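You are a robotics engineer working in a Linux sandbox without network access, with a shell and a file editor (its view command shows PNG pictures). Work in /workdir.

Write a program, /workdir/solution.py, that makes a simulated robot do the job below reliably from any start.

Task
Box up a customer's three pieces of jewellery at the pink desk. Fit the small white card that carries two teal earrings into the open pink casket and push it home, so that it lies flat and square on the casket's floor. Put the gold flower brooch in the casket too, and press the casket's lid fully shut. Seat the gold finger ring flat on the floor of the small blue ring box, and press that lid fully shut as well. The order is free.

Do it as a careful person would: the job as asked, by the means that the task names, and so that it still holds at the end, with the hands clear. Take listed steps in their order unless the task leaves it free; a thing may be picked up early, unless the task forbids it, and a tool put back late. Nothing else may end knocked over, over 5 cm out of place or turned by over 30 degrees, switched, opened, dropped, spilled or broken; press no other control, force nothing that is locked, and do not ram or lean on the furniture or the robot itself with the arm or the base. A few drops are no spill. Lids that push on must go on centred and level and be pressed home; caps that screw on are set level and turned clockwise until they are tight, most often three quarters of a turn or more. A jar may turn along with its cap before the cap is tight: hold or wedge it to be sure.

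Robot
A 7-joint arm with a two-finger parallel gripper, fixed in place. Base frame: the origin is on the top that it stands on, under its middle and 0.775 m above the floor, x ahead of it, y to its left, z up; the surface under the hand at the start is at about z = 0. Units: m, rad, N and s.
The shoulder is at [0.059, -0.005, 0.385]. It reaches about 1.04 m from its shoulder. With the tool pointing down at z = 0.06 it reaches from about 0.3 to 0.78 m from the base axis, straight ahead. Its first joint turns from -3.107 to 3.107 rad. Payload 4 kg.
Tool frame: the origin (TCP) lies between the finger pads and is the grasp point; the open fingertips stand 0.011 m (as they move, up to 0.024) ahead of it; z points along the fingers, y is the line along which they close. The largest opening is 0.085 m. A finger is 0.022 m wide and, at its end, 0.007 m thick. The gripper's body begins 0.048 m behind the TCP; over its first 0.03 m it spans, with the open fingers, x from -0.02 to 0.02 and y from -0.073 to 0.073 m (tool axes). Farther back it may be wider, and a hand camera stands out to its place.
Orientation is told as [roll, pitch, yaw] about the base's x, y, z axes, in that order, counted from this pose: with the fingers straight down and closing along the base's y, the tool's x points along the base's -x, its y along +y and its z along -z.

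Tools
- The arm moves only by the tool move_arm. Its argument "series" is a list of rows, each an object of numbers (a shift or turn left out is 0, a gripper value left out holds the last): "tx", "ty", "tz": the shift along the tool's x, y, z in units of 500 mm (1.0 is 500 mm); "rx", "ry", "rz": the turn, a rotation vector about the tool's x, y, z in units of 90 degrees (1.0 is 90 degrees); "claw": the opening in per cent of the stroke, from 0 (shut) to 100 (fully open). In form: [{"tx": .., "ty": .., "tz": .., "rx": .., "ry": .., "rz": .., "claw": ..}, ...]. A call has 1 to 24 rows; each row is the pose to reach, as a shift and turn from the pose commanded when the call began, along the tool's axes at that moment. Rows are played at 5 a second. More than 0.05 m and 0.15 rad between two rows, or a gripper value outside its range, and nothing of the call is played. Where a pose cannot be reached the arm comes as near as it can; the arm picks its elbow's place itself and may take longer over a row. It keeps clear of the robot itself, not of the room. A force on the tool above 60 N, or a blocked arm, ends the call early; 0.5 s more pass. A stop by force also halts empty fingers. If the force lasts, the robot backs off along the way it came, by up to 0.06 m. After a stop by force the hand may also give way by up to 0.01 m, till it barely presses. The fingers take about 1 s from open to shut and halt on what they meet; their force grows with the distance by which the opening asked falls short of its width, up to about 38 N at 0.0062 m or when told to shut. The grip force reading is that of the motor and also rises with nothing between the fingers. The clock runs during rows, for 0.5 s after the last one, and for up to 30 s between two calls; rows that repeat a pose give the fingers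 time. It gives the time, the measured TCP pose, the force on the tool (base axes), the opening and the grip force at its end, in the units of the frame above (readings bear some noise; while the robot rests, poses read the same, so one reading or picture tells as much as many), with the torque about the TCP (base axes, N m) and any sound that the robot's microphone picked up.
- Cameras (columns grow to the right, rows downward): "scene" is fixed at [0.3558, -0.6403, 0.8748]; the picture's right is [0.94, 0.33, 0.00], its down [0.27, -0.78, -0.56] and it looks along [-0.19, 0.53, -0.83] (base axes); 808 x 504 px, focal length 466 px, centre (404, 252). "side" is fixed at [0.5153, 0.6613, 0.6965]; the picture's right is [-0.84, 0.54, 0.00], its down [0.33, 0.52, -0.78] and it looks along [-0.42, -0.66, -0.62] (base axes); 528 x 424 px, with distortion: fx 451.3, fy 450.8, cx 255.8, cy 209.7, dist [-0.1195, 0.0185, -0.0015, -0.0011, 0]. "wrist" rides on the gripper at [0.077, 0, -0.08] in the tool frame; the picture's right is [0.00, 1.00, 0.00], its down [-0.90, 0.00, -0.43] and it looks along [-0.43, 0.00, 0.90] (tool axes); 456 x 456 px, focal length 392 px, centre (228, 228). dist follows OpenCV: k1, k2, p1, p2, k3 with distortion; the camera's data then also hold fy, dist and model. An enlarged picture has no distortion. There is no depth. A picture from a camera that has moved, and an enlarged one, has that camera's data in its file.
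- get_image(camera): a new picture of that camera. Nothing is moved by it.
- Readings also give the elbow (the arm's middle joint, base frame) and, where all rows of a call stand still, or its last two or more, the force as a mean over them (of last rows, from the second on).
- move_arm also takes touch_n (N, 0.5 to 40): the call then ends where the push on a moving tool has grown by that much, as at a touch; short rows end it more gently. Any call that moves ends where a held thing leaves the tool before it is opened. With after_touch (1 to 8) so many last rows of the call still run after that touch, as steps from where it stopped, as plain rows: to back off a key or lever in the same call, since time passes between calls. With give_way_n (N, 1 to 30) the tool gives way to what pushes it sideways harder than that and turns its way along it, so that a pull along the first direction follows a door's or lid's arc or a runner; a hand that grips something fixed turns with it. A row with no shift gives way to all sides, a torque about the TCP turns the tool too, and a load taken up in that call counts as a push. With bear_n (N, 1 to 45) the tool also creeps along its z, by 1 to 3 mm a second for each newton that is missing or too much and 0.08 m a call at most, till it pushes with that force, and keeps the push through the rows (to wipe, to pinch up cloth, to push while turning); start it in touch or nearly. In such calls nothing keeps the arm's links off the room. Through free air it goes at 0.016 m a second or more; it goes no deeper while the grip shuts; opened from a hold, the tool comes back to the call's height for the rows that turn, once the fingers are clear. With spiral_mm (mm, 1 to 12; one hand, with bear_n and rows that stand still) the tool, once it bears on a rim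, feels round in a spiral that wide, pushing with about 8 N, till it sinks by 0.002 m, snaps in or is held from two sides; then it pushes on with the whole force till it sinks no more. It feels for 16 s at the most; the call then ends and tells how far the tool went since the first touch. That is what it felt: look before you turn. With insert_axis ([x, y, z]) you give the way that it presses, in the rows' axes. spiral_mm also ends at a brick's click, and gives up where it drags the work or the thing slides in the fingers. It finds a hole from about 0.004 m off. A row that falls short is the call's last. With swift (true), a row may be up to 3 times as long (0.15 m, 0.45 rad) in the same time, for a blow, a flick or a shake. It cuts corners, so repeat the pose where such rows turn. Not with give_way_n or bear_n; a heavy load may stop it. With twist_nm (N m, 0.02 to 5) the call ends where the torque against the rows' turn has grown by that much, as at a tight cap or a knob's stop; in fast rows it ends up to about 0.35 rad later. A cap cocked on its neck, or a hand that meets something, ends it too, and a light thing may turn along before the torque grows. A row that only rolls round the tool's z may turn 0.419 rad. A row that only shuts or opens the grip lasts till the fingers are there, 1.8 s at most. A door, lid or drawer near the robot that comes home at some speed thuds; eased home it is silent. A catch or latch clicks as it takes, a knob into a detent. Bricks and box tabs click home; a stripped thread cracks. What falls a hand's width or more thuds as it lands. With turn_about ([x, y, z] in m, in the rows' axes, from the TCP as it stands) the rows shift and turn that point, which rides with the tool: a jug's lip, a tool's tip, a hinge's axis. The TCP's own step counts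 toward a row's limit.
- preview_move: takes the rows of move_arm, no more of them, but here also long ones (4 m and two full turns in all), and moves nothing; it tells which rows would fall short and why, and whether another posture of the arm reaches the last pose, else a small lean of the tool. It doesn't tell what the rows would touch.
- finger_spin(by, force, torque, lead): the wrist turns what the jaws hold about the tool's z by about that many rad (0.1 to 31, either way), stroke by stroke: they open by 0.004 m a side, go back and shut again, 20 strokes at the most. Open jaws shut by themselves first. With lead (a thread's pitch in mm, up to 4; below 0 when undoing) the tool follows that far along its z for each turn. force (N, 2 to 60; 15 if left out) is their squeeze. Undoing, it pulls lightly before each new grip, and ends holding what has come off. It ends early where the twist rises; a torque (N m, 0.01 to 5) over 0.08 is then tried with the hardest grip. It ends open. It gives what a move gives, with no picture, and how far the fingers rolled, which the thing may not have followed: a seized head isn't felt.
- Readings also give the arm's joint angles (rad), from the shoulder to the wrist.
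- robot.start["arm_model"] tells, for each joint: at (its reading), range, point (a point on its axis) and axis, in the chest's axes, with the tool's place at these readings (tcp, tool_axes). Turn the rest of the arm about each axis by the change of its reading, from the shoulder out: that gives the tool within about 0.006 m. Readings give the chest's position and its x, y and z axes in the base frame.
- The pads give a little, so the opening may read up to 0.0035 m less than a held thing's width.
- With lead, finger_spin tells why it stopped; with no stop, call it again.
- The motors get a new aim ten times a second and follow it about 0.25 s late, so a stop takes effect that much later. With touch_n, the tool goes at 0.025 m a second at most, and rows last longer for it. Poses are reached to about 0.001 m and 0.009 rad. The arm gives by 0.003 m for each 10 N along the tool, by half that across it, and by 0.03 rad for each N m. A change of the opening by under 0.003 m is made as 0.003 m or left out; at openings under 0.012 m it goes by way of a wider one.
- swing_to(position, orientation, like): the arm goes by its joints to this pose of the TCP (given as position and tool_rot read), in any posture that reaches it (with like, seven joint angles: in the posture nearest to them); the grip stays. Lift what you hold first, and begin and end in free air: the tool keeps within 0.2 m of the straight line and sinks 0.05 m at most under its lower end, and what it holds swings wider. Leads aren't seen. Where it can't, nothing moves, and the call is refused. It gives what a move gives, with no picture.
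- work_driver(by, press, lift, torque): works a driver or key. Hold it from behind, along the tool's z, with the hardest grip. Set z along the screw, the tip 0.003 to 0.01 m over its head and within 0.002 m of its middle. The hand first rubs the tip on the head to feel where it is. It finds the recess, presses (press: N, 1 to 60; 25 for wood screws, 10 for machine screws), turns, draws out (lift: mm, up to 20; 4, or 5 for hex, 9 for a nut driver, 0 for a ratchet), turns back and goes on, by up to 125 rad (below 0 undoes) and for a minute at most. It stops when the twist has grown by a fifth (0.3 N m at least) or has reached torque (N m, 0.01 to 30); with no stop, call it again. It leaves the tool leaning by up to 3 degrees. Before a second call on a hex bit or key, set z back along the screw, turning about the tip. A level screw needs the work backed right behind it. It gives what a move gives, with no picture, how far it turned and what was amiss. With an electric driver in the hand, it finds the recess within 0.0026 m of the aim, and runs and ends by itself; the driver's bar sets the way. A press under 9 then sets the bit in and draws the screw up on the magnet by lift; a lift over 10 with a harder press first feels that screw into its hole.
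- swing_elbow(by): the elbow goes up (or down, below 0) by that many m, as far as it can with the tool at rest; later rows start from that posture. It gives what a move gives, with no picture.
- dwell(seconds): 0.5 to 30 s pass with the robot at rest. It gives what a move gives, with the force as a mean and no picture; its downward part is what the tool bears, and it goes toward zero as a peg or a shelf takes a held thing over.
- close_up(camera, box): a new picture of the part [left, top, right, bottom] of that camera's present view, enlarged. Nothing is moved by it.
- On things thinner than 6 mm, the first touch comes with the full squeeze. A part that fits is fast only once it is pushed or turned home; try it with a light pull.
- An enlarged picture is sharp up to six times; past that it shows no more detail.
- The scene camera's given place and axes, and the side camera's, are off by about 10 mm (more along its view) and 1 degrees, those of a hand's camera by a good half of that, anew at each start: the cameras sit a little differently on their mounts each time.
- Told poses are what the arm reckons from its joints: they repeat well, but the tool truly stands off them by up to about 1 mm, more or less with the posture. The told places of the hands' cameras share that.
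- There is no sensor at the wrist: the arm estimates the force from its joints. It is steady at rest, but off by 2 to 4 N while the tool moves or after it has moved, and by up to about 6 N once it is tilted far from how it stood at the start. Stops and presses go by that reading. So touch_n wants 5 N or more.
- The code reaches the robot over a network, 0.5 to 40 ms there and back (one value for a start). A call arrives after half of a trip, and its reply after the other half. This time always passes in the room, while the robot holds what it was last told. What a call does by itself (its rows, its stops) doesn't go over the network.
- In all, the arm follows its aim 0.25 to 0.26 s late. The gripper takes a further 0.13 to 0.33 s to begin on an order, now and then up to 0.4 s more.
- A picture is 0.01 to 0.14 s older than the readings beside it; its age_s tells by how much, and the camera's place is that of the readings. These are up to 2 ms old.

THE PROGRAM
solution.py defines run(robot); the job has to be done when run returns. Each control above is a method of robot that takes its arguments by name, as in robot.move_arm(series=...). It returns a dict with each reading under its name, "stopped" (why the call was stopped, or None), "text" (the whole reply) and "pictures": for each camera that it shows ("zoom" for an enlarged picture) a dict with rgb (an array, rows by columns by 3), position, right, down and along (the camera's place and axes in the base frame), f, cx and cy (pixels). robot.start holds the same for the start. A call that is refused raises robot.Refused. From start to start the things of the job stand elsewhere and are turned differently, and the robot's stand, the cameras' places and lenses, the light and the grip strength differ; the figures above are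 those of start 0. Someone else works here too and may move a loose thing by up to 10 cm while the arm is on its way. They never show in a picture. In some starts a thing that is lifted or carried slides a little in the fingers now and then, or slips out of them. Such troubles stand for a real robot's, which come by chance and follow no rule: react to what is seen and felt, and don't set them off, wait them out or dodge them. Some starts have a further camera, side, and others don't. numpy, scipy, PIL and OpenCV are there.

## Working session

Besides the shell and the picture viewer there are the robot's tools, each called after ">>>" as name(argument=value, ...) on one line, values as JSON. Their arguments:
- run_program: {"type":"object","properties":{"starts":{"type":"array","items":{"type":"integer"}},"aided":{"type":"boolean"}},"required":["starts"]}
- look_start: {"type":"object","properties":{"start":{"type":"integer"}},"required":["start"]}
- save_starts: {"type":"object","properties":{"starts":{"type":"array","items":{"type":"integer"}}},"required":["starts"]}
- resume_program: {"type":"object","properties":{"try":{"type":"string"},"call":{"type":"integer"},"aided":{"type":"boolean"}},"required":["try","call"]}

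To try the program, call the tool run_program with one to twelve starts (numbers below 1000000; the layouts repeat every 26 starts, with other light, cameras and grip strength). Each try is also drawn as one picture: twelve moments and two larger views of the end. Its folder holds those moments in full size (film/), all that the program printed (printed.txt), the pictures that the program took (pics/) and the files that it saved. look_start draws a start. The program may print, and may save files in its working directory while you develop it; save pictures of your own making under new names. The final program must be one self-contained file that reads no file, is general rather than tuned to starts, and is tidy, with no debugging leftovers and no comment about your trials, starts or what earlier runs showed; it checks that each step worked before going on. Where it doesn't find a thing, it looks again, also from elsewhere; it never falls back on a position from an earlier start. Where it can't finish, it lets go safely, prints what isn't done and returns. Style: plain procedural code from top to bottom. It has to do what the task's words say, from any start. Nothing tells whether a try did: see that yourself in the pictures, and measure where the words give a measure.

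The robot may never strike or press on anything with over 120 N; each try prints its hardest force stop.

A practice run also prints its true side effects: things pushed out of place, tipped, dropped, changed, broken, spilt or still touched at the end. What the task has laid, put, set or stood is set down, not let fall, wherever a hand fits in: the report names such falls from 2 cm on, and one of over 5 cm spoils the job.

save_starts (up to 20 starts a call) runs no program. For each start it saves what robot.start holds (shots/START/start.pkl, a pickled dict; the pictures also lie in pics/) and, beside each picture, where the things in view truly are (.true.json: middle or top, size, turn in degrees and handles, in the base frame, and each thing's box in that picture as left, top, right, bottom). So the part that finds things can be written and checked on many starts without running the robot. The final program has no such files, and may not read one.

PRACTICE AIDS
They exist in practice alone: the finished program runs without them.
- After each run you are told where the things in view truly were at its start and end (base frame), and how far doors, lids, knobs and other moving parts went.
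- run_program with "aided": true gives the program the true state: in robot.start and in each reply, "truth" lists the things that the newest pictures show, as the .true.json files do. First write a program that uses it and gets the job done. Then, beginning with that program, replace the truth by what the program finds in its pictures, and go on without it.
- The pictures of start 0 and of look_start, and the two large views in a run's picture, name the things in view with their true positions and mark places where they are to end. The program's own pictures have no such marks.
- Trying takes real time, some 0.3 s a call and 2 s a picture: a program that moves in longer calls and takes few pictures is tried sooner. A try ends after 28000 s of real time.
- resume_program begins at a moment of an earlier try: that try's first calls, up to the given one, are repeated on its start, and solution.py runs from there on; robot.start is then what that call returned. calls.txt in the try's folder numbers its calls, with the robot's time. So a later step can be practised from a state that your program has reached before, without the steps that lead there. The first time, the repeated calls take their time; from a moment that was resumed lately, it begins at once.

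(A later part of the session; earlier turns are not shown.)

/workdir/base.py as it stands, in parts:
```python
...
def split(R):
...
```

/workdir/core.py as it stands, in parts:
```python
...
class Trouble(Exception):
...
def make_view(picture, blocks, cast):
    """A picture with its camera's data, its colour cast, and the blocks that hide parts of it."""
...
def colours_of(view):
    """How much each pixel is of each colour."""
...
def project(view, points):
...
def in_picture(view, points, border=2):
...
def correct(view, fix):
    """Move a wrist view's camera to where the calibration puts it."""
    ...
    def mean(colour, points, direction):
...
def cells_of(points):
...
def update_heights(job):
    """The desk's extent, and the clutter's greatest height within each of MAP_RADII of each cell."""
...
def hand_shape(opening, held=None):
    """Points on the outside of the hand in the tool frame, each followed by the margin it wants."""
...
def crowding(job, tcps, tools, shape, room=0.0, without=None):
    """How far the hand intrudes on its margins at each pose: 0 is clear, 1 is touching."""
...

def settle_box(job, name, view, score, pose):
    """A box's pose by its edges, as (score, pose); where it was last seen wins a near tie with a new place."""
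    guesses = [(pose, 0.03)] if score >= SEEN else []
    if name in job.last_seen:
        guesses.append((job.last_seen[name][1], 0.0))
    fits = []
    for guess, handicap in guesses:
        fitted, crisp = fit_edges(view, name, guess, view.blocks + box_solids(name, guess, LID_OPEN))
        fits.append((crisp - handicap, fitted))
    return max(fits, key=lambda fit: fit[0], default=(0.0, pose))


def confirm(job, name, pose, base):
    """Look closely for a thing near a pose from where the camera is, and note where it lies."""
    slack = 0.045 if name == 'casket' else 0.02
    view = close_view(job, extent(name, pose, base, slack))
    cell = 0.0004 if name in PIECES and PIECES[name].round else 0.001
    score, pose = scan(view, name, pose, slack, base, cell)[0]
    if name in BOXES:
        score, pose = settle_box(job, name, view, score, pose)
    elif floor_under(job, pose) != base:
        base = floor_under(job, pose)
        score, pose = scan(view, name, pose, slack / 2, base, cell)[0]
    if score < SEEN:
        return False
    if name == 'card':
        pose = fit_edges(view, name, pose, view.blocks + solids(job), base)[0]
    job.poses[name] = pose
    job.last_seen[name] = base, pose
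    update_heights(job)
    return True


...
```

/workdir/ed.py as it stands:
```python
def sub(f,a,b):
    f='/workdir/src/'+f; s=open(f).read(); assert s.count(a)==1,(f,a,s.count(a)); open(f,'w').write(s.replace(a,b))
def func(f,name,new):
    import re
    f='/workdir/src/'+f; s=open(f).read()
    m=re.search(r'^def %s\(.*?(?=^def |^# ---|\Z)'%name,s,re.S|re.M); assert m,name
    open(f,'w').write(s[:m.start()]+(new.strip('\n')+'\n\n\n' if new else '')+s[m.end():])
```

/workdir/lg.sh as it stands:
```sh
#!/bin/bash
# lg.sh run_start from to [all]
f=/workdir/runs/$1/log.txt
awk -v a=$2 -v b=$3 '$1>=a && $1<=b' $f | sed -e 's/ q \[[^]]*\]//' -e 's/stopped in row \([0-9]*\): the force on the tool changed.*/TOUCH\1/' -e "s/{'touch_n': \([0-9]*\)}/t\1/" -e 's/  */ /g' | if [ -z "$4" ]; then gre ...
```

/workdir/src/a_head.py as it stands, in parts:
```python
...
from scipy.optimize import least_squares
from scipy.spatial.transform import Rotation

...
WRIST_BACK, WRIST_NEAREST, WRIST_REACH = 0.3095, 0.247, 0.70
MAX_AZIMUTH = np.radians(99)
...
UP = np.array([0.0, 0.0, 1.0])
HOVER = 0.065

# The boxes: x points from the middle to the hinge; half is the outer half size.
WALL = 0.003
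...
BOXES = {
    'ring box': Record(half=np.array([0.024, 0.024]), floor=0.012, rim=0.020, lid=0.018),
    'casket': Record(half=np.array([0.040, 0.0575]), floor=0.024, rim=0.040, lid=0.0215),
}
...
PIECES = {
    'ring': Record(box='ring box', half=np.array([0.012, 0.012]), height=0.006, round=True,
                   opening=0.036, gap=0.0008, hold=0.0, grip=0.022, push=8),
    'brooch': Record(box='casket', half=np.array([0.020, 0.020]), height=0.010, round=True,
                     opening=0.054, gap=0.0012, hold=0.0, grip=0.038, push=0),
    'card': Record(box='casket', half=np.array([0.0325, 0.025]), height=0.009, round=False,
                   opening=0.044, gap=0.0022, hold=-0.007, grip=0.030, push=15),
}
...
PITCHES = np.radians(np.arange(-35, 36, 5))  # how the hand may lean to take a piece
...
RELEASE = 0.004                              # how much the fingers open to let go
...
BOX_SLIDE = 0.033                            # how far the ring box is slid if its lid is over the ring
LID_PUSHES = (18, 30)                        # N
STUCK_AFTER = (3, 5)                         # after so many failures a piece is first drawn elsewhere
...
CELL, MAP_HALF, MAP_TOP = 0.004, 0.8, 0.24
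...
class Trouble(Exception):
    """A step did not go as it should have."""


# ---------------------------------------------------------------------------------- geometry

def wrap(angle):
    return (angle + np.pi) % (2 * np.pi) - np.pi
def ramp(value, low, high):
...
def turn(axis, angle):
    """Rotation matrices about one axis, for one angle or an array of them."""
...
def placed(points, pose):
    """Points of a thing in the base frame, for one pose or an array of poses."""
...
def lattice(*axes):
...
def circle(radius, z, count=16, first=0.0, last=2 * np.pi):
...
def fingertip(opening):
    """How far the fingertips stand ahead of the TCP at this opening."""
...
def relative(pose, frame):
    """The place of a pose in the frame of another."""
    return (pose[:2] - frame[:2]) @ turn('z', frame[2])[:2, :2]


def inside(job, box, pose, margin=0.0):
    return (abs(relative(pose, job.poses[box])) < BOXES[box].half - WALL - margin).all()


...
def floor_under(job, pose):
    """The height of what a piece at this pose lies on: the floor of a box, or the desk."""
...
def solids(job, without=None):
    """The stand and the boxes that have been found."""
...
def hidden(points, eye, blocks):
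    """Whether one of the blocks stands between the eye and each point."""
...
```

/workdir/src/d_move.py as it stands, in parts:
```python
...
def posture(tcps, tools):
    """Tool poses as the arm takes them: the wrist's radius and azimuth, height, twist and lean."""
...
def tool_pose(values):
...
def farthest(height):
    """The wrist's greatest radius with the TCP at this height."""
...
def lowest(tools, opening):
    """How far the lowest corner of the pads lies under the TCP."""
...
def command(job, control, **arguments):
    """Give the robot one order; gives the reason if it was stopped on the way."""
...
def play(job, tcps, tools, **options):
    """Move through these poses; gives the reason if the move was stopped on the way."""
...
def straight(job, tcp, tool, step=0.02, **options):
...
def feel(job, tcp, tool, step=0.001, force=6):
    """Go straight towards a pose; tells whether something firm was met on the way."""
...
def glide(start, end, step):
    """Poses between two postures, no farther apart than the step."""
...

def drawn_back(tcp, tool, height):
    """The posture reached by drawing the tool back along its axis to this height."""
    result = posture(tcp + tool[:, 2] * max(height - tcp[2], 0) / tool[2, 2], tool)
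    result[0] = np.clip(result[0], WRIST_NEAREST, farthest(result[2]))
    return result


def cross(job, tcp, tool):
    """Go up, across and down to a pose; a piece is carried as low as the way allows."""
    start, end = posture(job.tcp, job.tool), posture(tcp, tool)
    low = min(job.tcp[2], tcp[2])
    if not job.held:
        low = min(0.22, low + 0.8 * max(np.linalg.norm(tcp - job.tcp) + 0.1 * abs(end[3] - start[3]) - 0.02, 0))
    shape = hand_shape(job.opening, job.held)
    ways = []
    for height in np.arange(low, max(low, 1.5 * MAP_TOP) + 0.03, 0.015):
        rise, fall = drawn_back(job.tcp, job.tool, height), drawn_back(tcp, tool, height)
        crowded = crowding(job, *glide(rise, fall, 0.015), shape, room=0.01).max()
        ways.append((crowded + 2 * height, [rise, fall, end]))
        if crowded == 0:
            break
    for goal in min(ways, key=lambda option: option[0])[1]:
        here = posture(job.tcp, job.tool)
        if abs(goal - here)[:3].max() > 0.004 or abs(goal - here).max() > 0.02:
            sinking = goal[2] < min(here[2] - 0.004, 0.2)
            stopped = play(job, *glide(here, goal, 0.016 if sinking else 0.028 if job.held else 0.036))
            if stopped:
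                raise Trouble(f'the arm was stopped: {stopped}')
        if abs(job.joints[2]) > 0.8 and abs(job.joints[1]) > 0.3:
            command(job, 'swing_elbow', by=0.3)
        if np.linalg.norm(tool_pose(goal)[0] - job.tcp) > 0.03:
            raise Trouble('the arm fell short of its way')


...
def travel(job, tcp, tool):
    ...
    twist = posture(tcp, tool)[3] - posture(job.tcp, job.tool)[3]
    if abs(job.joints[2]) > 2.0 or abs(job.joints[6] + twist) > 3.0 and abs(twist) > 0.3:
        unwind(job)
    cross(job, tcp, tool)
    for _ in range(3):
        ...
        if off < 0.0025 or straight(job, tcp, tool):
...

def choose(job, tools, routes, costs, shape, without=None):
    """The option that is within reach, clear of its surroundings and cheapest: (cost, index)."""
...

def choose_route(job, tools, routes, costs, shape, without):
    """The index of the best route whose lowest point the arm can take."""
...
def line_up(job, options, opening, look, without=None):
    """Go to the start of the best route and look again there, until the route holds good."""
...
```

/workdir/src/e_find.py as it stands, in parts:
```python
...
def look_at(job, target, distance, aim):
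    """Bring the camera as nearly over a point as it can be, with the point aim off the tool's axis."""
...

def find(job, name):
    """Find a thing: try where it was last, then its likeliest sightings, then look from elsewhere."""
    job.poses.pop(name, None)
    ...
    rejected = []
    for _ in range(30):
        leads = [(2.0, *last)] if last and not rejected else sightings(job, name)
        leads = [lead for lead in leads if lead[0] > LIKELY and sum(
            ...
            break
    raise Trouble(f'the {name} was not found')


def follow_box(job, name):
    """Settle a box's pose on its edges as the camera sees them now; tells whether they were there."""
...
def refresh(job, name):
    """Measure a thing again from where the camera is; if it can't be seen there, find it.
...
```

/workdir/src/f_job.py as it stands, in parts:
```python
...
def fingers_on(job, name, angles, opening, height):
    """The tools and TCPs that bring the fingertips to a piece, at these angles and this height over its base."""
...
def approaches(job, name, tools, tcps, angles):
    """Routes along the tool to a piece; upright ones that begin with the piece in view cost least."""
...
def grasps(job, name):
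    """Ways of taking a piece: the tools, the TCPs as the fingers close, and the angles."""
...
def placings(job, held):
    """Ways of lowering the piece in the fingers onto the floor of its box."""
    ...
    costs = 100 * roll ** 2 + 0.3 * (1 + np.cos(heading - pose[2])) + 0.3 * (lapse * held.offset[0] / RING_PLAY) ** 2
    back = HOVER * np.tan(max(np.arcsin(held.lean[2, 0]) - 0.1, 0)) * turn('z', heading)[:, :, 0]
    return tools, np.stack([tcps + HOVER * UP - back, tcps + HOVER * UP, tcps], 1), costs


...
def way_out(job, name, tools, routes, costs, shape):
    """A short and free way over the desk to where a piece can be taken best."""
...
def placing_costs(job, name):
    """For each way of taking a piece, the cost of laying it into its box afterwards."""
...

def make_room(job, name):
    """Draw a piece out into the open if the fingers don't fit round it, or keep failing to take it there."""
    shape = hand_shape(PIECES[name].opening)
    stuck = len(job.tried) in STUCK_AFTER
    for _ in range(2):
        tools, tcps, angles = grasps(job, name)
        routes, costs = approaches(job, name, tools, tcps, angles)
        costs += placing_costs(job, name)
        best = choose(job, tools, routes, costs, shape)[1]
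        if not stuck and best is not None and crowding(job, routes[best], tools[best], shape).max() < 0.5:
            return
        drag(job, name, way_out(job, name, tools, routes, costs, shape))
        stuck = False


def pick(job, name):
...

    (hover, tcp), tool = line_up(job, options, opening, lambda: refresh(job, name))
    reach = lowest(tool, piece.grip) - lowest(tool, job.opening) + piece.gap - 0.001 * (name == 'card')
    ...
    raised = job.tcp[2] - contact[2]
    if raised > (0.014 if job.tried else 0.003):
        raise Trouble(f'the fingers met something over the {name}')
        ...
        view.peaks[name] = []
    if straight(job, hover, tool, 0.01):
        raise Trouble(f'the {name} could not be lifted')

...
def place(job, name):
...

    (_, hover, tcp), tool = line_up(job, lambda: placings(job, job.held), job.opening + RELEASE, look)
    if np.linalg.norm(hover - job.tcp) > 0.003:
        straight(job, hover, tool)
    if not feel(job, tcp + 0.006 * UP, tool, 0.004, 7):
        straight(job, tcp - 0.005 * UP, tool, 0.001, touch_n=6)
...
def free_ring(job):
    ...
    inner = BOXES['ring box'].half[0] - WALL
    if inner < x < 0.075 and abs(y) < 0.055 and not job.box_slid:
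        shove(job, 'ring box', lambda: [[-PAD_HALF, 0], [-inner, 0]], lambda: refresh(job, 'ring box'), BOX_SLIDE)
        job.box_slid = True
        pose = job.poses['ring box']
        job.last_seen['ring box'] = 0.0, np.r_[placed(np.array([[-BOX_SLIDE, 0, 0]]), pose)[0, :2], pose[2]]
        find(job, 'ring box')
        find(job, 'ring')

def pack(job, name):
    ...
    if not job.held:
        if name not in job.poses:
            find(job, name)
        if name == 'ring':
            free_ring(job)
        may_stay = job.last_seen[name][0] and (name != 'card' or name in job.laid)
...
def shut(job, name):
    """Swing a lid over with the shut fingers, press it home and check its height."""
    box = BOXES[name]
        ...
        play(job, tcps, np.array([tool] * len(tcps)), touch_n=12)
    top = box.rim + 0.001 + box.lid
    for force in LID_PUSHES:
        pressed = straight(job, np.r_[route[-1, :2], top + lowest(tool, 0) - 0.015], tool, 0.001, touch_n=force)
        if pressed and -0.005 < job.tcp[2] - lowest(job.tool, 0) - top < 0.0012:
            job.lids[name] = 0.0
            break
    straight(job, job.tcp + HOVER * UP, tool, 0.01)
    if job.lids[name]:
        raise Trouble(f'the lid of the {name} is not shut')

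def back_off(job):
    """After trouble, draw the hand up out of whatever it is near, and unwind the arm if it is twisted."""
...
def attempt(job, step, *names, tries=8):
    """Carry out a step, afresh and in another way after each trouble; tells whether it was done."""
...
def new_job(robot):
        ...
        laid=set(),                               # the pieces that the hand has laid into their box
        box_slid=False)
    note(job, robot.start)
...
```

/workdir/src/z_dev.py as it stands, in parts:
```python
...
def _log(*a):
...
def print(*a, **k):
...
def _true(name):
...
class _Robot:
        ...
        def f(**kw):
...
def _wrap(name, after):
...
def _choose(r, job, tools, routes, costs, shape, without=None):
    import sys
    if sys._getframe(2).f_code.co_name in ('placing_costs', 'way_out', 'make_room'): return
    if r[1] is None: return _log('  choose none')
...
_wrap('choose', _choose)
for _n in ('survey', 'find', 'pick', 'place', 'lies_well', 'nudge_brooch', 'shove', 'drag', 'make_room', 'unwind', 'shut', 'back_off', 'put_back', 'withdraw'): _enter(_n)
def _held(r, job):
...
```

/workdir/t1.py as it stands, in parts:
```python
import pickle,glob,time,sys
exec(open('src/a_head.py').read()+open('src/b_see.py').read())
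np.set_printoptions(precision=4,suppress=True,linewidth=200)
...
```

```bash
cd /workdir && ./lg.sh 032_start109 112 160 a | grep -v preview | cut -c1-150; ./lg.sh 024_start109 60 110 a | grep -A22 "pick ring" | cut -c1-150; cat sv.py plan.py; python3 sv.py 4 400 032_start109:73,77,86 032_start23:75
```

```text
112 163.8 move 11 [ 0.4018 -0.1788 0.2328] w 0.0 F [0.7 0.5 0.6] 
114 163.8 scan ring score 0.21 [ 0.3997 -0.2215 0. ] err [-46.3 9.5 -32. ] z0.003
114 163.8 choose 0.19 own 0.12 crowd [0.] head -30 pitch 5 roll -0 r 0.412 az -31 tw 1
115 166.4 move 9 [ 0.4376 -0.2236 0.2381] w 0.0 F [ 0.8 -0.1 1. ] 
117 166.4 scan ring score 1.79 [ 0.4469 -0.2303 0. ] err [ 0.9 0.7 -32. ] z0.003
117 166.4 dragged [-0.055 0. 0. ] now [ 0.4469 -0.2303 0. ] true (array([ 0.446 , -0.231 , 0.5585]), 0.003, 0) box (array([ 0.38 , -0.166 , -0.7854]),
117 166.4 >> pick ring
117 166.4 choose 5.80 own 2.85 crowd [0. 0.47] head 100 pitch -15 roll -0 r 0.403 az -22 tw 122
119 173.0 move 20 [ 0.4373 -0.18 0.22 ] w 0.0 F [0.2 0.2 1.5] 
120 175.3 move 9 [ 0.444 -0.2133 0.0901] w 0.0 F [0.5 0.2 1.1] 
121 176.9 move 1 [ 0.4442 -0.2136 0.0902] w 0.036 F [-0.3 0.8 1.2] 
122 176.9 scan ring score 1.53 [ 0.4457 -0.2315 0. ] err [ -0.3 -0.5 -32. ] z0.003
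123 177.7 move 1 [ 0.4427 -0.2154 0.0902] w 0.036 F [0.2 0.9 1.3] 
124 180.6 move 12 t8 [ 0.4455 -0.2283 0.044 ] w 0.036 F [0.2 0.6 1. ] TOUCH12
125 182.3 move 6 t8 [ 0.4449 -0.2279 0.0398] w 0.036 F [1.1 1.1 0.6] 
126 183.2 move 2 t8 [ 0.4449 -0.2301 0.0332] w 0.036 F [0.5 0.7 2.1] 
127 186.4 move 13 t6 [ 0.4454 -0.2313 0.0251] w 0.036 F [-0.1 -0.1 1.6] TOUCH13
128 187.1 move 1 [ 0.4452 -0.2321 0.0264] w 0.036 F [0.4 0. 1. ] 
129 188.4 move 1 [ 0.4455 -0.2323 0.0262] w 0.0211 F [ 1.5 -0.5 1.6] 
130 190.3 move 7 [ 0.4425 -0.2148 0.0902] w 0.0211 F [0.3 0. 1. ] 
130 190.3 >> place ring
130 190.3 choose 1.55 own 0.60 crowd [0.12 0.12 0.14] head -45 pitch -15 roll -0 r 0.439 az -31 tw -14
132 192.3 move 5 [ 0.4377 -0.1791 0.2249] w 0.0211 F [0.5 1.1 1.1] 
133 197.6 move 24 [ 0.4077 -0.1886 0.2249] w 0.0211 F [2.4 0.5 1. ] 
134 198.9 move 4 [ 0.4043 -0.1892 0.2257] w 0.0211 F [1.7 0. 1.3] 
135 201.1 move 8 [ 0.3808 -0.1666 0.1033] w 0.0211 F [ 1.4 1.6 -0.2] 
136 201.1 held ring offset [ 0.0027 -0. -0.0262] true rel [-1. -0.] 0.0029
137 201.1 edges ring box crisp 0.31 moved [ 1.6 2. -0.8] err [14.4 -8.3 -0.7] z0.012
138 201.1 >> find ring box
138 201.1 choose 0.01 own -0.00 crowd [0.] head -45 pitch 9 roll -0 r 0.257 az -20 tw -25
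139 203.2 move 7 [ 0.3377 -0.1238 0.2697] w 0.0211 F [0.4 0.5 0.7] 
140 203.9 move 1 [ 0.3369 -0.1226 0.2684] w 0.0211 F [ 1. -0.1 0.5] 
142 203.9 scan ring box score 1.26 [ 0.3707 -0.1573 5.4978] err [ 1.7 -0.3 0. ] z0.012
142 203.9 edges ring box crisp 0.97 moved [-0.6 0.9 -0.3] err [ 1.2 0.7 -0.3] z0.012
142 203.9 edges ring box crisp 0.55 moved [-3.5 2.6 -0.7] err [ 9.2 -7.6 -0.7] z0.012
142 203.9 choose 1.36 own 0.61 crowd [0. 0. 0.12] head -45 pitch -15 roll -0 r 0.422 az -30 tw -15
144 207.1 move 11 [ 0.3684 -0.1558 0.1033] w 0.0211 F [1.3 0.4 0.9] 
145 207.1 held ring offset [ 0.0027 -0. -0.0262] true rel [-0.7 0.3] 0.0029
146 207.1 edges ring box crisp 0.89 moved [-0.8 -1.2 -0.1] err [ 0.3 -0.5 -0.3] z0.012
147 207.9 move 1 [ 0.3684 -0.1558 0.1034] w 0.0211 F [1.5 0.2 0.6] 
148 211.4 move 15 t7 [ 0.3676 -0.1572 0.0436] w 0.0211 F [1.3 0.9 0.7] 
149 213.7 move 11 t6 [ 0.368 -0.1566 0.0393] w 0.0211 F [1.5 0.1 3.1] TOUCH9
150 214.8 dwel 0 {'seconds': 0.6} [ 0.368 -0.1566 0.0393] w 0.0211 F [1.6 0.1 2.9] 
151 216.3 move 13 t8 [ 0.3681 -0.1567 0.0393] w 0.0211 F [1.1 0.5 2.7] TOUCH5
152 217.4 dwel 0 {'seconds': 0.6} [ 0.3681 -0.1567 0.0393] w 0.0211 F [1.1 0.5 2.5] 
153 218.6 move 1 [ 0.368 -0.1567 0.0393] w 0.0251 F [1. 0.7 2.1] 
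154 220.9 move 9 [ 0.3681 -0.1561 0.1041] w 0.0251 F [ 0.2 1.1 -0.2] 
154 220.9 >> lies_well ring
155 220.9 scan ring score 0.27 [ 0.3564 -0.1515 0. ] err [-13.6 6.5 106. ] z0.015
156 220.9 >> find ring
156 220.9 choose 0.03 own 0.00 crowd [0.] head -60 pitch 15 roll -0 r 0.247 az -10 tw -50
157 222.3 move 4 [ 0.3901 -0.1776 0.2202] w 0.0251 F [ 2.4 -0.2 0. ] 
158 224.1 move 6 [ 0.3427 -0.112 0.2452] w 0.0251 F [ 1.2 -0.2 1. ] 
160 224.1 scan ring score 1.76 [ 0.3712 -0.1575 0. ] err [ 1.2 0.5 106. ] z0.015
 78 103.3 >> pick ring
 78 103.3 choose 9.11 own 2.40 crowd [0.46 1.07] head 100 pitch -10 roll -0 r 0.419 az -25 tw 125
 79 103.3 preview every row is in reach
 80 105.4 move 3 [ 0.4853 -0.168 0.311 ] w 0.0 F [0.9 0.4 1.7] 
 81 110.8 move 24 [ 0.4519 -0.181 0.3097] w 0.0 F [ 1.1 -0.3 0.7] 
 82 113.1 move 9 [ 0.439 -0.183 0.3099] w 0.0 F [ 1.1 -0.7 1. ] 
 83 116.4 move 14 [ 0.4475 -0.2223 0.0906] w 0.0 F [-0.2 1.6 2. ] 
 84 117.9 move 1 [ 0.4472 -0.2222 0.0905] w 0.036 F [-0.2 1.6 1.9] 
 85 117.9 scan ring score 1.61 [ 0.4456 -0.2319 0. ] err [ -0.4 -0.9 -32. ] z0.003
 86 118.7 move 1 [ 0.4436 -0.2213 0.0914] w 0.036 F [0.6 0.4 0.4] 
 87 121.6 move 12 t8 [ 0.445 -0.2308 0.0317] w 0.036 F [ 0.4 -0.9 2.2] 
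 88 124.8 move 12 t6 [ 0.4452 -0.2322 0.0246] w 0.036 F [0.8 0.9 2.8] TOUCH12
 89 125.5 move 1 [ 0.4459 -0.2321 0.0265] w 0.036 F [0.6 1.4 1.2] 
 90 126.8 move 1 [ 0.4459 -0.2321 0.0264] w 0.0211 F [0.6 1.4 1. ] 
 91 128.7 move 7 [ 0.4437 -0.2212 0.0906] w 0.0211 F [1.5 0.1 0.1] 
 91 128.7 >> place ring
 91 128.7 choose 1.45 own 0.60 crowd [0. 0. 0.12] head -45 pitch -10 roll -0 r 0.415 az -30 tw -15
 92 128.7 preview every row is in reach
 93 130.5 move 5 [ 0.4389 -0.1993 0.2113] w 0.0211 F [-0.2 0.4 -0.3] 
 94 135.8 move 24 [ 0.4011 -0.1859 0.2103] w 0.0211 F [1.1 1.5 1. ] 
 95 137.1 move 4 [ 0.3956 -0.1815 0.2102] w 0.0211 F [ 1.7 0.3 -0.2] 
 96 139.0 move 7 [ 0.3813 -0.1692 0.1033] w 0.0211 F [ 1.1 -0.1 1. ] 
 97 139.0 edges ring box crisp 0.91 moved [-1.1 0.6 0.1] err [ 0.9 -0.2 -0.1] z0.012
import sys,pickle,numpy as np,cv2,glob
from mont import mont
# sv.py cols size run:call ...
cols,size=int(sys.argv[1]),int(sys.argv[2]); ims=[]
for a in sys.argv[3:]:
    r,cs=a.split(':'); d=sorted(glob.glob('runs/'+r+'*'))[0]
    for c in cs.split(','):
        im=cv2.resize(np.asarray(pickle.load(open(d+'/v%03d.pkl'%int(c),'rb'))['pic']['rgb']),(size,size),interpolation=cv2.INTER_AREA)
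        cv2.putText(im,r+':'+c,(4,16),0,0.5,(255,255,0),1); ims.append(im)
mont(ims,cols,'v/a.png')
import sys,json,glob,pickle,numpy as np,core
from core import *
from ov import N
def layout(s):
    tr={}
    for f in glob.glob('shots/%d/**/*.true.json'%s,recursive=True):
        d=json.load(open(f)); d=d if isinstance(d,list) else d.get('things',d.get('truth'))
        for t in d:
            for k,n in N.items():
                if t['name']==n:
                    c=t.get('centre',t.get('top')); tr[k]=np.array([c[0],c[1],np.radians(t['yaw']+90)])
    return tr
MAPS={'A':'runs/010_start19','B':'runs/010_start1','C':'runs/010_start23'}
def make(s):
    tr=layout(s); k='C' if s==23 else 'B' if s in (1,4,6,7,15,22) else 'A'
    m=pickle.load(open(MAPS[k]+'/map.pkl','rb'))
    job=Record(carved=m['carved'].copy(),poses=dict(tr),lids={n:LID_OPEN for n in BOXES},last_seen={n:(0.0,p) for n,p in tr.items()},tried=[],held=None,veiled=set(),opening=0.07,tcp=np.array([.3,-.1,.22]),tool=attitude(-0.4,0,0),joints=np.zeros(7))
    job.carved[job.carved<0.02]=0
    update_heights(job); return job
class Done(Exception): pass
def fake(job,options,opening,look,without=None):
    tools,routes,costs=options(); shape=hand_shape(opening,job.held); c,i=choose(job,tools,routes,costs,shape,without)
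    T=tools[i]; q=posture(routes[i,-1],T)
    job.out='%4.1f cr %.2f h%4.0f p%3.0f tw%4.0f'%(c,crowding(job,routes[i],T[None],shape,without=without).max(),np.degrees(np.arctan2(T[1,1],T[0,1])+np.pi/2),np.degrees(np.arctan2(T[2,0],-T[2,2])),np.degrees(q[3]))
    raise Done
core.line_up=fake
def one(s):
    job=make(s); o='%2d'%s
    for n in PIECES:
        try: pick(job,n)
        except Done: o+=' | '+n[0]+' '+job.out
        except Exception as e: o+=' | '+repr(e)[:30]
    return o
if __name__=='__main__':
    from multiprocessing import Pool
    for o in Pool(4).map(one,[int(a) for a in sys.argv[1:]] or range(26)): print(o)
```

View /workdir/v/a.png

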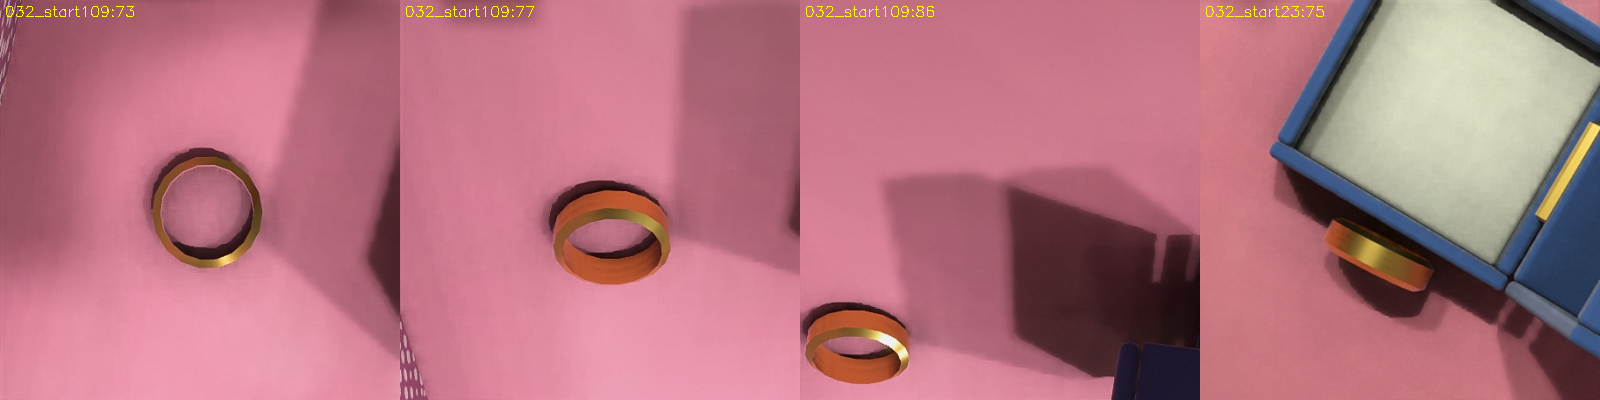

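```bash
cd /workdir && cp -r src src_032 && python3 - <<'E'
from ed import *
sub('a_head.py',"HOVER = 0.065\n","HOVER, LIFT = 0.065, 0.03\n")
sub('a_head.py',"""    'ring': Record(box='ring box', half=np.array([0.012, 0.012]), height=0.006, round=True,
""","""    'ring': Record(box='ring box', half=np.array([0.012, 0.012]), height=0.006, round=True, colour='gold',
""")
sub('a_head.py',"height=0.010, round=True,\n","height=0.010, round=True, colour='gold',\n")
sub('a_head.py',"height=0.009, round=False,\n","height=0.009, round=False, colour='teal',\n")
sub('a_head.py','''    """A step did not go as it should have."""
''','''    """A step did not go as it should have."""


class Missing(Trouble):
    """A thing was looked for and not found."""
''')
sub('a_head.py',"return (pose[:2] - frame[:2]) @","return (pose[..., :2] - frame[:2]) @")
sub('a_head.py',"BOXES[box].half - WALL - margin).all()","BOXES[box].half - WALL - margin).all(-1)")

func('d_move.py','drawn_back','''def within_reach(values):
    """The posture nearest to this one that the arm may take."""
    radius, azimuth, height = values[:3]
    return np.r_[np.clip(radius, WRIST_NEAREST, farthest(height)), min(azimuth, MAX_AZIMUTH), values[2:]]


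def drawn_back(tcp, tool, height):
    """The posture reached by drawing the tool back along its axis to this height."""
    return within_reach(posture(tcp + tool[:, 2] * max(height - tcp[2], 0) / tool[2, 2], tool))


def exposure(job, tcps):
    """How high the piece in the fingers is at each of these places, weighed more where it isn't over bare desk."""
    reach = max(PIECES[job.held.name].half) + 0.012
    under = cells_of(tcps[:, None] + circle(reach, 0, 8))
    bare = (job.desk[under] & (job.heights[0][under] == 0)).all(1)
    for box in BOXES.keys() & job.poses.keys():
        bare &= ~inside(job, box, tcps, -reach - WALL)
    return (tcps[:, 2] - fingertip(job.opening)) * np.where(bare, 1, 5)


def way_to(job, tcp, tool):
    """Postures that lead up, across and down to a pose; a piece is kept low and turned over bare desk."""
    start, end = posture(job.tcp, job.tool), posture(tcp, tool)
    low = min(job.tcp[2], tcp[2])
    if not job.held:
        low = min(0.22, low + 0.8 * max(np.linalg.norm(tcp - job.tcp) + 0.1 * abs(end[3] - start[3]) - 0.02, 0))
    shape = hand_shape(job.opening, job.held)
    least, way = np.inf, None
    for outward, across, _ in [(0, 0, 0), *circle(0.095, 0, 10 if job.held else 0)]:
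        for height in np.arange(low, max(low, 1.5 * MAP_TOP) + 0.03, 0.015):
            rise, fall = drawn_back(job.tcp, job.tool, height), drawn_back(tcp, tool, height)
            beside = within_reach(fall + [outward, across / fall[0], 0, 0, 0, 0])
            tcps, tools = map(np.concatenate, zip(glide(rise, beside, 0.015), glide(beside, fall, 0.015)))
            cost = 2 * height + (0.02 * exposure(job, tcps).sum() if job.held else 0)
            if cost >= least:
                break
            cost += crowding(job, tcps, tools, shape, room=0.01).max()
            if cost < least:
                least, way = cost, [rise, beside, fall, end]
    return way
''')
func('d_move.py','cross','''def cross(job, tcp, tool):
    """Go to a pose by a way that is clear."""
    for goal in way_to(job, tcp, tool):
        here = posture(job.tcp, job.tool)
        if abs(goal - here)[:3].max() > 0.004 or abs(goal - here).max() > 0.02:
            sinking = goal[2] < min(here[2] - 0.004, 0.2)
            stopped = play(job, *glide(here, goal, 0.016 if sinking else 0.028 if job.held else 0.036))
            if stopped:
                raise Trouble(f'the arm was stopped: {stopped}')
        if abs(job.joints[2]) > 0.8 and abs(job.joints[1]) > 0.3:
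            command(job, 'swing_elbow', by=0.3)
        if np.linalg.norm(tool_pose(goal)[0] - job.tcp) > 0.03:
            raise Trouble('the arm fell short of its way')
''')
E
grep -h -B3 ">> unwind" runs/02*/log.txt runs/03*/log.txt | grep -v "^--" | grep -B3 ">> unwind" | grep -o "q \[.*\]" | awk '{print}' | head -40; python3 sv.py 4 400 030_start110:93,96,99 032_start23:74,77,81,84,104 2>&1 | tail -1; ls runs/030_start110 | head -70 | tr '\n' ' '
```

```text
q [-0.46  0.52  0.56  1.97 -0.63  1.04  1.96]
q [ 0.09  0.37  0.18  2.28  0.6   0.68 -2.26]
FileNotFoundError: [Errno 2] No such file or directory: 'runs/030_start110/v093.pkl'
calls.txt film film.png log.txt map.pkl pics printed.txt solution.py v004.pkl v008.pkl v010.pkl v013.pkl v015.pkl v017.pkl v020.pkl v023.pkl v026.pkl v029.pkl v032.pkl v033.pkl v036.pkl v037.pkl v040.pkl v041.pkl v044.pkl v045.pkl v048.pkl v049.pkl v054.pkl v062.pkl v068.pkl v077.pkl v078.pkl v079.pkl v081.pkl v082.pkl v085.pkl v086.pkl v095.pkl v096.pkl v100.pkl v1003.pkl v1004.pkl v1006.pkl v1007.pkl v101.pkl v1010.pkl v1011.pkl v1014.pkl v1015.pkl v1018.pkl v1019.pkl v1022.pkl v1023.pkl v1027.pkl v1028.pkl v103.pkl v1031.pkl v1032.pkl v1035.pkl v1036.pkl v1039.pkl v104.pkl v1040.pkl v1045.pkl v1046.pkl v1049.pkl v1050.pkl v1052.pkl v1053.pkl 
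```

```bash
cd /workdir && python3 - <<'E'
from ed import *
sub('d_move.py',"""    if abs(job.joints[2]) > 2.0 or abs(job.joints[6] + twist) > 3.0 and abs(twist) > 0.3:
""","""    flipped = abs(job.joints[4]) > 1.2 or not job.held
    if abs(job.joints[2]) > 2.0 or flipped and abs(job.joints[6] + twist) > 3.0 and abs(twist) > 0.3:
""")
sub('d_move.py',"""    flipped = abs(job.joints[4]) > 1.2 or not job.held
    if abs(job.joints[2]) > 2.0 or flipped and abs(job.joints[6] + twist) > 3.0 and abs(twist) > 0.3:
""","""    wound_up = abs(job.joints[6] + twist) > 3.0 and abs(twist) > 0.3
    if abs(job.joints[2]) > 2.0 or wound_up and (abs(job.joints[4]) > 1.2 or not job.held):
""")
sub('d_move.py','''def choose_route(''','''def tightness(job, tools, routes, costs, shape):
    """How crowded the best of these routes is at its worst."""
    index = choose(job, tools, routes, costs, shape)[1]
    return np.inf if index is None else crowding(job, routes[index], tools[index], shape).max()


def choose_route(''')

sub('e_find.py',"def find(job, name):\n","def find(job, name, looks=30):\n")
sub('e_find.py',"    for _ in range(30):\n","    for _ in range(looks):\n")
sub('e_find.py',"raise Trouble(f'the {name} was not found')","raise Missing(f'the {name} was not found')")
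sub('e_find.py','''def follow_box(''','''def colour_cloud(job, name, views):
    """The points in space near a piece's last place that all these views show in its colour."""
    x, y = job.last_seen[name][1][:2]
    steps = np.arange(-0.1, 0.1, 0.002)
    points = lattice(x + steps, y + steps, np.arange(0.002, 0.05, 0.002))
    cells = cells_of(points)
    points = points[job.desk[cells] & (job.heights[1][cells] == 0)]
    shown = np.array([ndimage.map_coordinates(colours_of(view)[PIECES[name].colour], project(view, points).T[::-1],
                                              order=0) > 0.5 for view in views])
    points, shown = points[shown.sum(0) >= 2], shown[:, shown.sum(0) >= 2]
    keep = np.all([seen | hidden(points, view.eye, solids(job) + view.blocks) for view, seen in zip(views, shown)], 0)
    # The hinges and the other pieces are gold too.
    for other, pose in job.poses.items():
        if other in BOXES:
            off_hinge = abs(relative(points, pose) - [BOXES[other].half[0], 0])
            keep &= (off_hinge > [0.005, BOXES[other].half[1]]).any(1)
        else:
            keep &= (abs(relative(points, pose)) > PIECES[other].half + 0.003).any(1)
    return points[keep]


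def sight_askew(job, name):
    """Look from three sides for a piece that doesn't lie flat; gives the points that belong to it."""
    target = np.r_[job.last_seen[name][1][:2], 0.02]
    job.looked_from = []
    views = [job.views[-1] for _ in range(3) if look_at(job, target, 0.3, 0.26)]
    points = colour_cloud(job, name, views) if len(views) > 1 else []
    if len(points) < 30:
        raise Missing(f'the {name} was not found askew either')
    spots = KDTree(points[:, :2])
    radius = min(PIECES[name].half) + 0.003
    middle = points[spots.query_ball_point(points[:, :2], radius, return_length=True).argmax()]
    for _ in range(3):
        near = points[spots.query_ball_point(middle[:2], radius)]
        middle = near.mean(0)
    return near


def follow_box(''')
sub('a_head.py',"from scipy.spatial.transform","from scipy.spatial import KDTree\nfrom scipy.spatial.transform")

sub('f_job.py',"""    back = HOVER * np.tan(max(np.arcsin(held.lean[2, 0]) - 0.1, 0)) * turn('z', heading)[:, :, 0]
    return tools, np.stack([tcps + HOVER * UP - back, tcps + HOVER * UP, tcps], 1), costs
""","""    return tools, np.stack([tcps + LIFT * UP, tcps], 1), costs
""")
sub('f_job.py',"""    (_, hover, tcp), tool = line_up(job, lambda: placings(job, job.held), job.opening + RELEASE, look)
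    if np.linalg.norm(hover - job.tcp) > 0.003:
        straight(job, hover, tool)
""","""    (_, tcp), tool = line_up(job, lambda: placings(job, job.held), job.opening + RELEASE, look)
""")
sub('f_job.py',"    (hover, tcp), tool = line_up(job, options, opening, lambda: refresh(job, name))","    (_, tcp), tool = line_up(job, options, opening, lambda: refresh(job, name))")
sub('f_job.py',"    if straight(job, hover, tool, 0.01):\n        raise Trouble(f'the {name} could not be lifted')","    if straight(job, job.tcp + LIFT * tool[:, 2] / tool[2, 2], tool, 0.01):\n        raise Trouble(f'the {name} could not be lifted')")
sub('f_job.py',"(0.014 if job.tried else 0.003)","(0.018 if job.tried else 0.003)")
func('f_job.py','drag','''def draggings(job, name, shift, hook=False):
    """Ways of drawing a piece this far with the shut fingers, pressed on it or with a corner hooked into it."""
    pitches = PITCHES[abs(PITCHES) > 0.4] if hook else PITCHES
    angles = lattice(np.radians(np.arange(0, 360, 15)), pitches, [0])
    tools, tcps = fingers_on(job, name, angles, 0.0, 0.002 if hook else PIECES[name].height)
    routes, costs = approaches(job, name, tools, tcps, angles)
    if hook:
        # The flat of the fingertips would ride up on the piece rather than draw it.
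        costs += 2 * ramp(np.sign(angles[:, 1]) * (tools[:, :, 0] @ shift) / np.linalg.norm(shift), 0, 0.7)
    return tools, np.concatenate([routes, routes[:, ::-1] + shift], 1), costs


def draw_along(job, shift, bite):
    """From a touch, sink in by the bite and draw the fingers along."""
    straight(job, job.tcp - bite * UP, job.tool)
    straight(job, job.tcp + shift, job.tool, 0.002, touch_n=15)
    straight(job, job.tcp + 0.008 * UP, job.tool)


def drag(job, name, shift, hook=False):
    """Feel down onto a piece with the shut fingers and draw it this far."""
    (_, tcp, _, hover), tool = line_up(job, lambda: draggings(job, name, shift, hook), 0.0, lambda: refresh(job, name))
    if feel(job, tcp + 0.014 * UP, tool, 0.004, 7):
        raise Trouble(f'the fingers met something over the {name}')
    feel(job, tcp - 0.012 * UP, tool)
    draw_along(job, shift, -0.0015 if hook else 0.001)
    straight(job, hover, tool, 0.01)
    pose = job.last_seen[name][1] + 0.8 * shift
    job.last_seen[name] = floor_under(job, pose), pose
    job.veiled.discard(name)


def lay_flat(job, name):
    """Draw a piece that has come to rest on edge, leaning or on a rim to where it has room to lie flat."""
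    piece = PIECES[name]
    points = sight_askew(job, name)
    middle = points.mean(0)
    spreads, axes = np.linalg.eigh(np.cov(points[:, :2].T))
    on_edge = name == 'ring' and spreads[0] < 0.3 * spreads[1]
    ways = np.outer([-1, 1], np.r_[axes[:, 0], 0]) if on_edge else circle(1, 0, 12)
    radius = min(piece.half)
    shifts = np.vstack([share * radius * ways for share in (1, 1.5, 2)])
    disc = np.vstack([circle(share * radius, 0.015, 24) for share in (0.35, 0.7, 1)])
    costs = crowding(job, middle * [1, 1, 0] + shifts, np.eye(3)[None], np.c_[disc, np.full(len(disc), 0.006)])
    job.last_seen[name] = middle[2], np.r_[middle[:2], job.last_seen[name][1][2]]
    job.veiled.add(name)
    drag(job, name, shifts[np.argmin(costs + 20 * np.linalg.norm(shifts, axis=1))], name == 'ring' and not on_edge)


def recover(job, name):
    """Find a piece whose place isn't known; if it isn't lying flat near its last place, look for it askew."""
    if name in job.last_seen:
        with suppress(Missing):
            return find(job, name, looks=4)
        with suppress(Missing):
            lay_flat(job, name)
            return find(job, name, looks=4)
    return find(job, name)
''')
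func('f_job.py','make_room','''def make_room(job, name):
    """Draw a piece out into the open if the fingers don't fit round it, or keep failing to take it there."""
    shape = hand_shape(PIECES[name].opening)
    for stuck in (len(job.tried) in STUCK_AFTER, False):
        tools, tcps, angles = grasps(job, name)
        routes, costs = approaches(job, name, tools, tcps, angles)
        costs += placing_costs(job, name)
        if not stuck and tightness(job, tools, routes, costs, shape) < 1:
            return
        shift = way_out(job, name, tools, routes, costs, shape)
        if tightness(job, *draggings(job, name, shift), hand_shape(0.0)) > 0.7:
            return
        drag(job, name, shift)
        find(job, name)
''')
sub('f_job.py',"""        if name not in job.poses:
            find(job, name)
        if name == 'ring':
""","""        if name not in job.poses:
            recover(job, name)
        if name == 'ring':
""")
sub('f_job.py',"""and not job.box_slid:
""","""and 'ring box' not in job.slid:
""")
sub('f_job.py',"""        job.box_slid = True
        pose = job.poses['ring box']
        job.last_seen['ring box'] = 0.0, np.r_[placed(np.array([[-BOX_SLIDE, 0, 0]]), pose)[0, :2], pose[2]]
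""","""        pose = job.poses['ring box']
        job.slid['ring box'] = -BOX_SLIDE * turn('z', pose[2])[:, 0]
        job.last_seen['ring box'] = 0.0, pose + job.slid['ring box']
""")
sub('f_job.py',"        box_slid=False)","        slid={})                                  # how far a box has been slid out of the way")
sub('f_job.py',"""    top = box.rim + 0.001 + box.lid
    for force in LID_PUSHES:
        pressed = straight(job, np.r_[route[-1, :2], top + lowest(tool, 0) - 0.015], tool, 0.001, touch_n=force)
""","""    top = box.rim + 0.001 + box.lid
    below = np.r_[route[-1, :2], top + lowest(tool, 0) - 0.015]
    if name in job.slid and straight(job, below, tool, 0.001, touch_n=LID_PUSHES[0]):
        back = -job.slid.pop(name)
        draw_along(job, back, 0.001)
        below += back
    for force in LID_PUSHES:
        pressed = straight(job, below, tool, 0.001, touch_n=force)
""")
sub('f_job.py','''"""Swing a lid over with the shut fingers, press it home and check its height."""''','''"""Swing a lid over with the shut fingers, draw a slid box back, press the lid home and check its height."""''')
E
grep -n "def attempt" -A22 src/f_job.py
```

```text
423:def attempt(job, step, *names, tries=8):
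424-    """Carry out a step, afresh and in another way after each trouble; tells whether it was done."""
425-    job.tried = []
426-    for _ in range(tries):
427-        job.chosen = None
428-        job.veiled.clear()
429-        try:
430-            step(job, *names)
431-            return True
432-        except Trouble as trouble:
433-            print(f'{step.__name__}: {trouble}')
434-            if job.chosen is not None:
435-                job.tried.append(job.chosen)
436-        try:
437-            back_off(job)
438-        except Trouble as trouble:
439-            print(f'{step.__name__}: {trouble}')
440-    return False
441-
442-
443-def withdraw(job):
444-    """Raise the hand clear of everything."""
445-    start = posture(job.tcp, job.tool)
```

```bash
cd /workdir && python3 - <<'E'
from ed import *
func('f_job.py','recover','''def recover(job, name):
    """Find a piece whose place isn't known; if it isn't lying flat near its last place, look for it askew."""
    with suppress(Missing):
        for _ in range(3 if name in job.last_seen else 0):
            with suppress(Missing):
                return find(job, name, looks=4)
            lay_flat(job, name)
    return find(job, name)
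''')
sub('f_job.py',"np.stack([tcps + LIFT * UP, tcps], 1), costs","np.stack([tcps + LIFT * UP, tcps, tcps + HOVER * UP], 1), costs")
sub('f_job.py',"    (_, tcp), tool = line_up(job, lambda: placings","    (_, tcp, _), tool = line_up(job, lambda: placings")
sub('f_job.py',"""        below += back
""","""        below += back
        settle(job, name, 0.0, job.poses[name] + back)
""")
sub('e_find.py',"""    job.poses[name] = pose
    job.last_seen[name] = base, pose
    update_heights(job)
    return True
""","""    settle(job, name, base, pose)
    return True
""")
sub('e_find.py',"def confirm(job",'''def settle(job, name, base, pose):
    """Note where a thing lies."""
    job.poses[name] = pose
    job.last_seen[name] = base, pose
    update_heights(job)


def confirm(job''')
sub('e_find.py',"def settle_box(","def fit_box(")
sub('e_find.py',"= settle_box(","= fit_box(")
func('f_job.py','attempt','''def attempt(job, step, *names, tries=8):
    """Carry out a step, afresh and in another way after each trouble; tells whether it was done."""
    job.tried = []
    while tries > 0:
        job.chosen = None
        job.veiled.clear()
        try:
            step(job, *names)
            return True
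        except Trouble as trouble:
            print(f'{step.__name__}: {trouble}')
            tries -= 3 if isinstance(trouble, Missing) else 1
            if job.chosen is not None:
                job.tried.append(job.chosen)
        try:
            back_off(job)
        except Trouble as trouble:
            print(f'{step.__name__}: {trouble}')
    return False
''')
E
sed -i "s/for _n in ('survey', 'find',/for _n in ('survey', 'find', 'recover', 'lay_flat', 'sight_askew',/" src/z_dev.py
sed -i "s/in ('placing_costs', 'way_out', 'make_room')/in ('placing_costs', 'way_out', 'tightness')/" src/z_dev.py
cat >> src/z_dev.py <<'E'
def _askew(r, job, name):
    s, a = np.linalg.eigh(np.cov(r[:, :2].T)); _log('  askew', len(r), 'middle', r.mean(0), 'sd', np.sqrt(s), 'minor', a[:, 0], 'true', _true(name))
_wrap('sight_askew', _askew)
_wrap('tightness', lambda r, *a: _log('  tightness %.2f' % r))
def _way(r, job, tcp, tool):
    if job.held: _log('  way', *[tool_pose(p)[0].round(3) for p in r])
_wrap('way_to', _way)
E
./build.sh dev; cat > cc.py <<'E'
import sys,pickle,glob,numpy as np,cv2,time,core
from core import *
from mont import mont
def load(run,c):
    d=pickle.load(open('runs/%s/v%03d.pkl'%(run,c),'rb'))
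    cast=d.get('cast'); cast=np.zeros(3,np.float32) if cast is None else cast
    return d,correct(make_view(d['pic'],d['blocks'],cast),d['fix'])
if __name__=='__main__':
    run,name,first,last=sys.argv[1],sys.argv[2],int(sys.argv[3]),int(sys.argv[4])
    m=pickle.load(open('runs/%s/map.pkl'%run,'rb'))
    cs=sorted(int(f.split('/v')[-1][:-4]) for f in glob.glob('runs/%s/v*.pkl'%run))
    d0,_=load(run,[c for c in cs if c>=first][0])
    job=Record(poses=d0['poses'],lids=d0['lids'],last_seen=d0['last_seen'],desk=m['desk'],heights=m['heights'])
    tgt=np.r_[job.last_seen[name][1][:2],0.02]; vs=[]
    for c in cs:
        if first<=c<=last:
            d,v=load(run,c)
            if d['kind']=='get_image' and in_picture(v,tgt[None],60)[0] and all(np.linalg.norm(v.eye-w.eye)>0.07 for w in vs) and np.linalg.norm(v.eye[:2]-tgt[:2])<0.15:
                vs.append(v); print(c,v.eye.round(3),[t for t in d['truth'] or [] if name in t['name'] and 'box' not in t['name']][:1] and [(t.get('centre'),t.get('tilt')) for t in d['truth'] if name in t['name'] and 'box' not in t['name']])
                if len(vs)==3: break
    it=iter(vs); job.views=[]
    def la(job,*a):
        v=next(it,None)
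        if v: job.views.append(v)
        return v is not None
    core.look_at=la
    t=time.time(); allp=colour_cloud(job,name,vs); r=sight_askew(job,name); s,a=np.linalg.eigh(np.cov(r[:,:2].T))
    print(time.time()-t,len(allp),len(r),r.mean(0).round(4),np.sqrt(s).round(4),a[:,0].round(2),'z range',np.percentile(r[:,2],[5,50,95]))
    ims=[]
    for v in vs:
        im=v.rgb.copy(); c=project(v,tgt[None])[0].astype(int); ims.append(cv2.resize(im[max(c[1]-110,0):c[1]+110,max(c[0]-110,0):c[0]+110],(330,330)))
    im=vs[0].rgb.copy(); c=project(vs[0],tgt[None])[0].astype(int)
    for p in project(vs[0],allp).astype(int): im[p[1],p[0]]=(0,255,0)
    ims.append(cv2.resize(im[max(c[1]-110,0):c[1]+110,max(c[0]-110,0):c[0]+110],(330,330),interpolation=0))
    cv2.imwrite('v/cc%s.png'%sys.argv[5],np.hstack(ims)[...,::-1])
E
python3 cc.py 032_start23 ring 72 180 0; python3 cc.py 030_start110 ring 91 200 1;  python3 cc.py 013_start8 ring 169 260 2; python3 cc.py 013_start8 card 408 500 3; python3 -c "
import cv2,numpy as np,glob
ims=[cv2.imread(f) for f in sorted(glob.glob('v/cc?.png'))]; w=max(i.shape[1] for i in ims)
cv2.imwrite('v/a.png',np.vstack([np.pad(i,((0,0),(0,w-i.shape[1]),(0,0))) for i in ims]))"
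```

```text
74 [0.204 0.39  0.328] [([0.33, 0.24, 0.005], 0), ([0.213, 0.384, 0.011], 90)]
77 [0.085 0.33  0.327] [([0.33, 0.24, 0.005], 0), ([0.213, 0.384, 0.011], 90)]
104 [0.125 0.45  0.334] [([0.33, 0.24, 0.005], 0), ([0.213, 0.384, 0.011], 90)]
0.15167522430419922 257 245 [0.2139 0.3828 0.0128] [0.002  0.0043] [ 0.67 -0.74] z range [0.002 0.012 0.026]
95 [ 0.15  -0.415  0.324] [([-0.054, -0.156, 0.005], 0), ([0.16, -0.438, 0.023], 90)]
114 [ 0.102 -0.49   0.331] [([-0.054, -0.156, 0.005], 0), ([0.16, -0.438, 0.023], 90)]
124 [ 0.217 -0.463  0.307] [([-0.054, -0.156, 0.005], 0), ([0.16, -0.438, 0.023], 90)]
0.14240550994873047 188 188 [ 0.1597 -0.4386  0.0198] [0.001 0.005] [-0. -1.] z range [0.004 0.02  0.036]
175 [ 0.417 -0.193  0.352] [([0.306, -0.458, 0.005], 0), ([0.397, -0.199, 0.019], 21)]
198 [ 0.438 -0.266  0.356] [([0.306, -0.458, 0.005], 0), ([0.397, -0.199, 0.019], 21)]
244 [ 0.281 -0.117  0.381] [([0.306, -0.458, 0.005], 0), ([0.398, -0.198, 0.019], 20)]
411 [ 0.292 -0.12   0.351] [([0.306, -0.113, 0.04], 30), ([0.393, -0.02, 0.02], None), ([0.447, -0.031, 0.021], 0)]
415 [ 0.311 -0.015  0.341] [([0.306, -0.113, 0.04], 30), ([0.393, -0.02, 0.02], None), ([0.447, -0.031, 0.021], 0)]
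446 [ 0.296 -0.236  0.197] [([0.306, -0.113, 0.04], 30), ([0.393, -0.02, 0.02], None), ([0.447, -0.031, 0.021], 0)]
0.14661216735839844 248 135 [ 0.3876 -0.0278  0.0291] [0.0024 0.0059] [-0.89  0.46] z range [0.006 0.032 0.046]Traceback (most recent call last):
  File "/workdir/cc.py", line 27, in <module>
    t=time.time(); allp=colour_cloud(job,name,vs); r=sight_askew(job,name); s,a=np.linalg.eigh(np.cov(r[:,:2].T))
                                                     ~~~~~~~~~~~^^^^^^^^^^
  File "/workdir/core.py", line 1055, in sight_askew
    raise Missing(f'the {name} was not found askew either')
core.Missing: the ring was not found askew either
```

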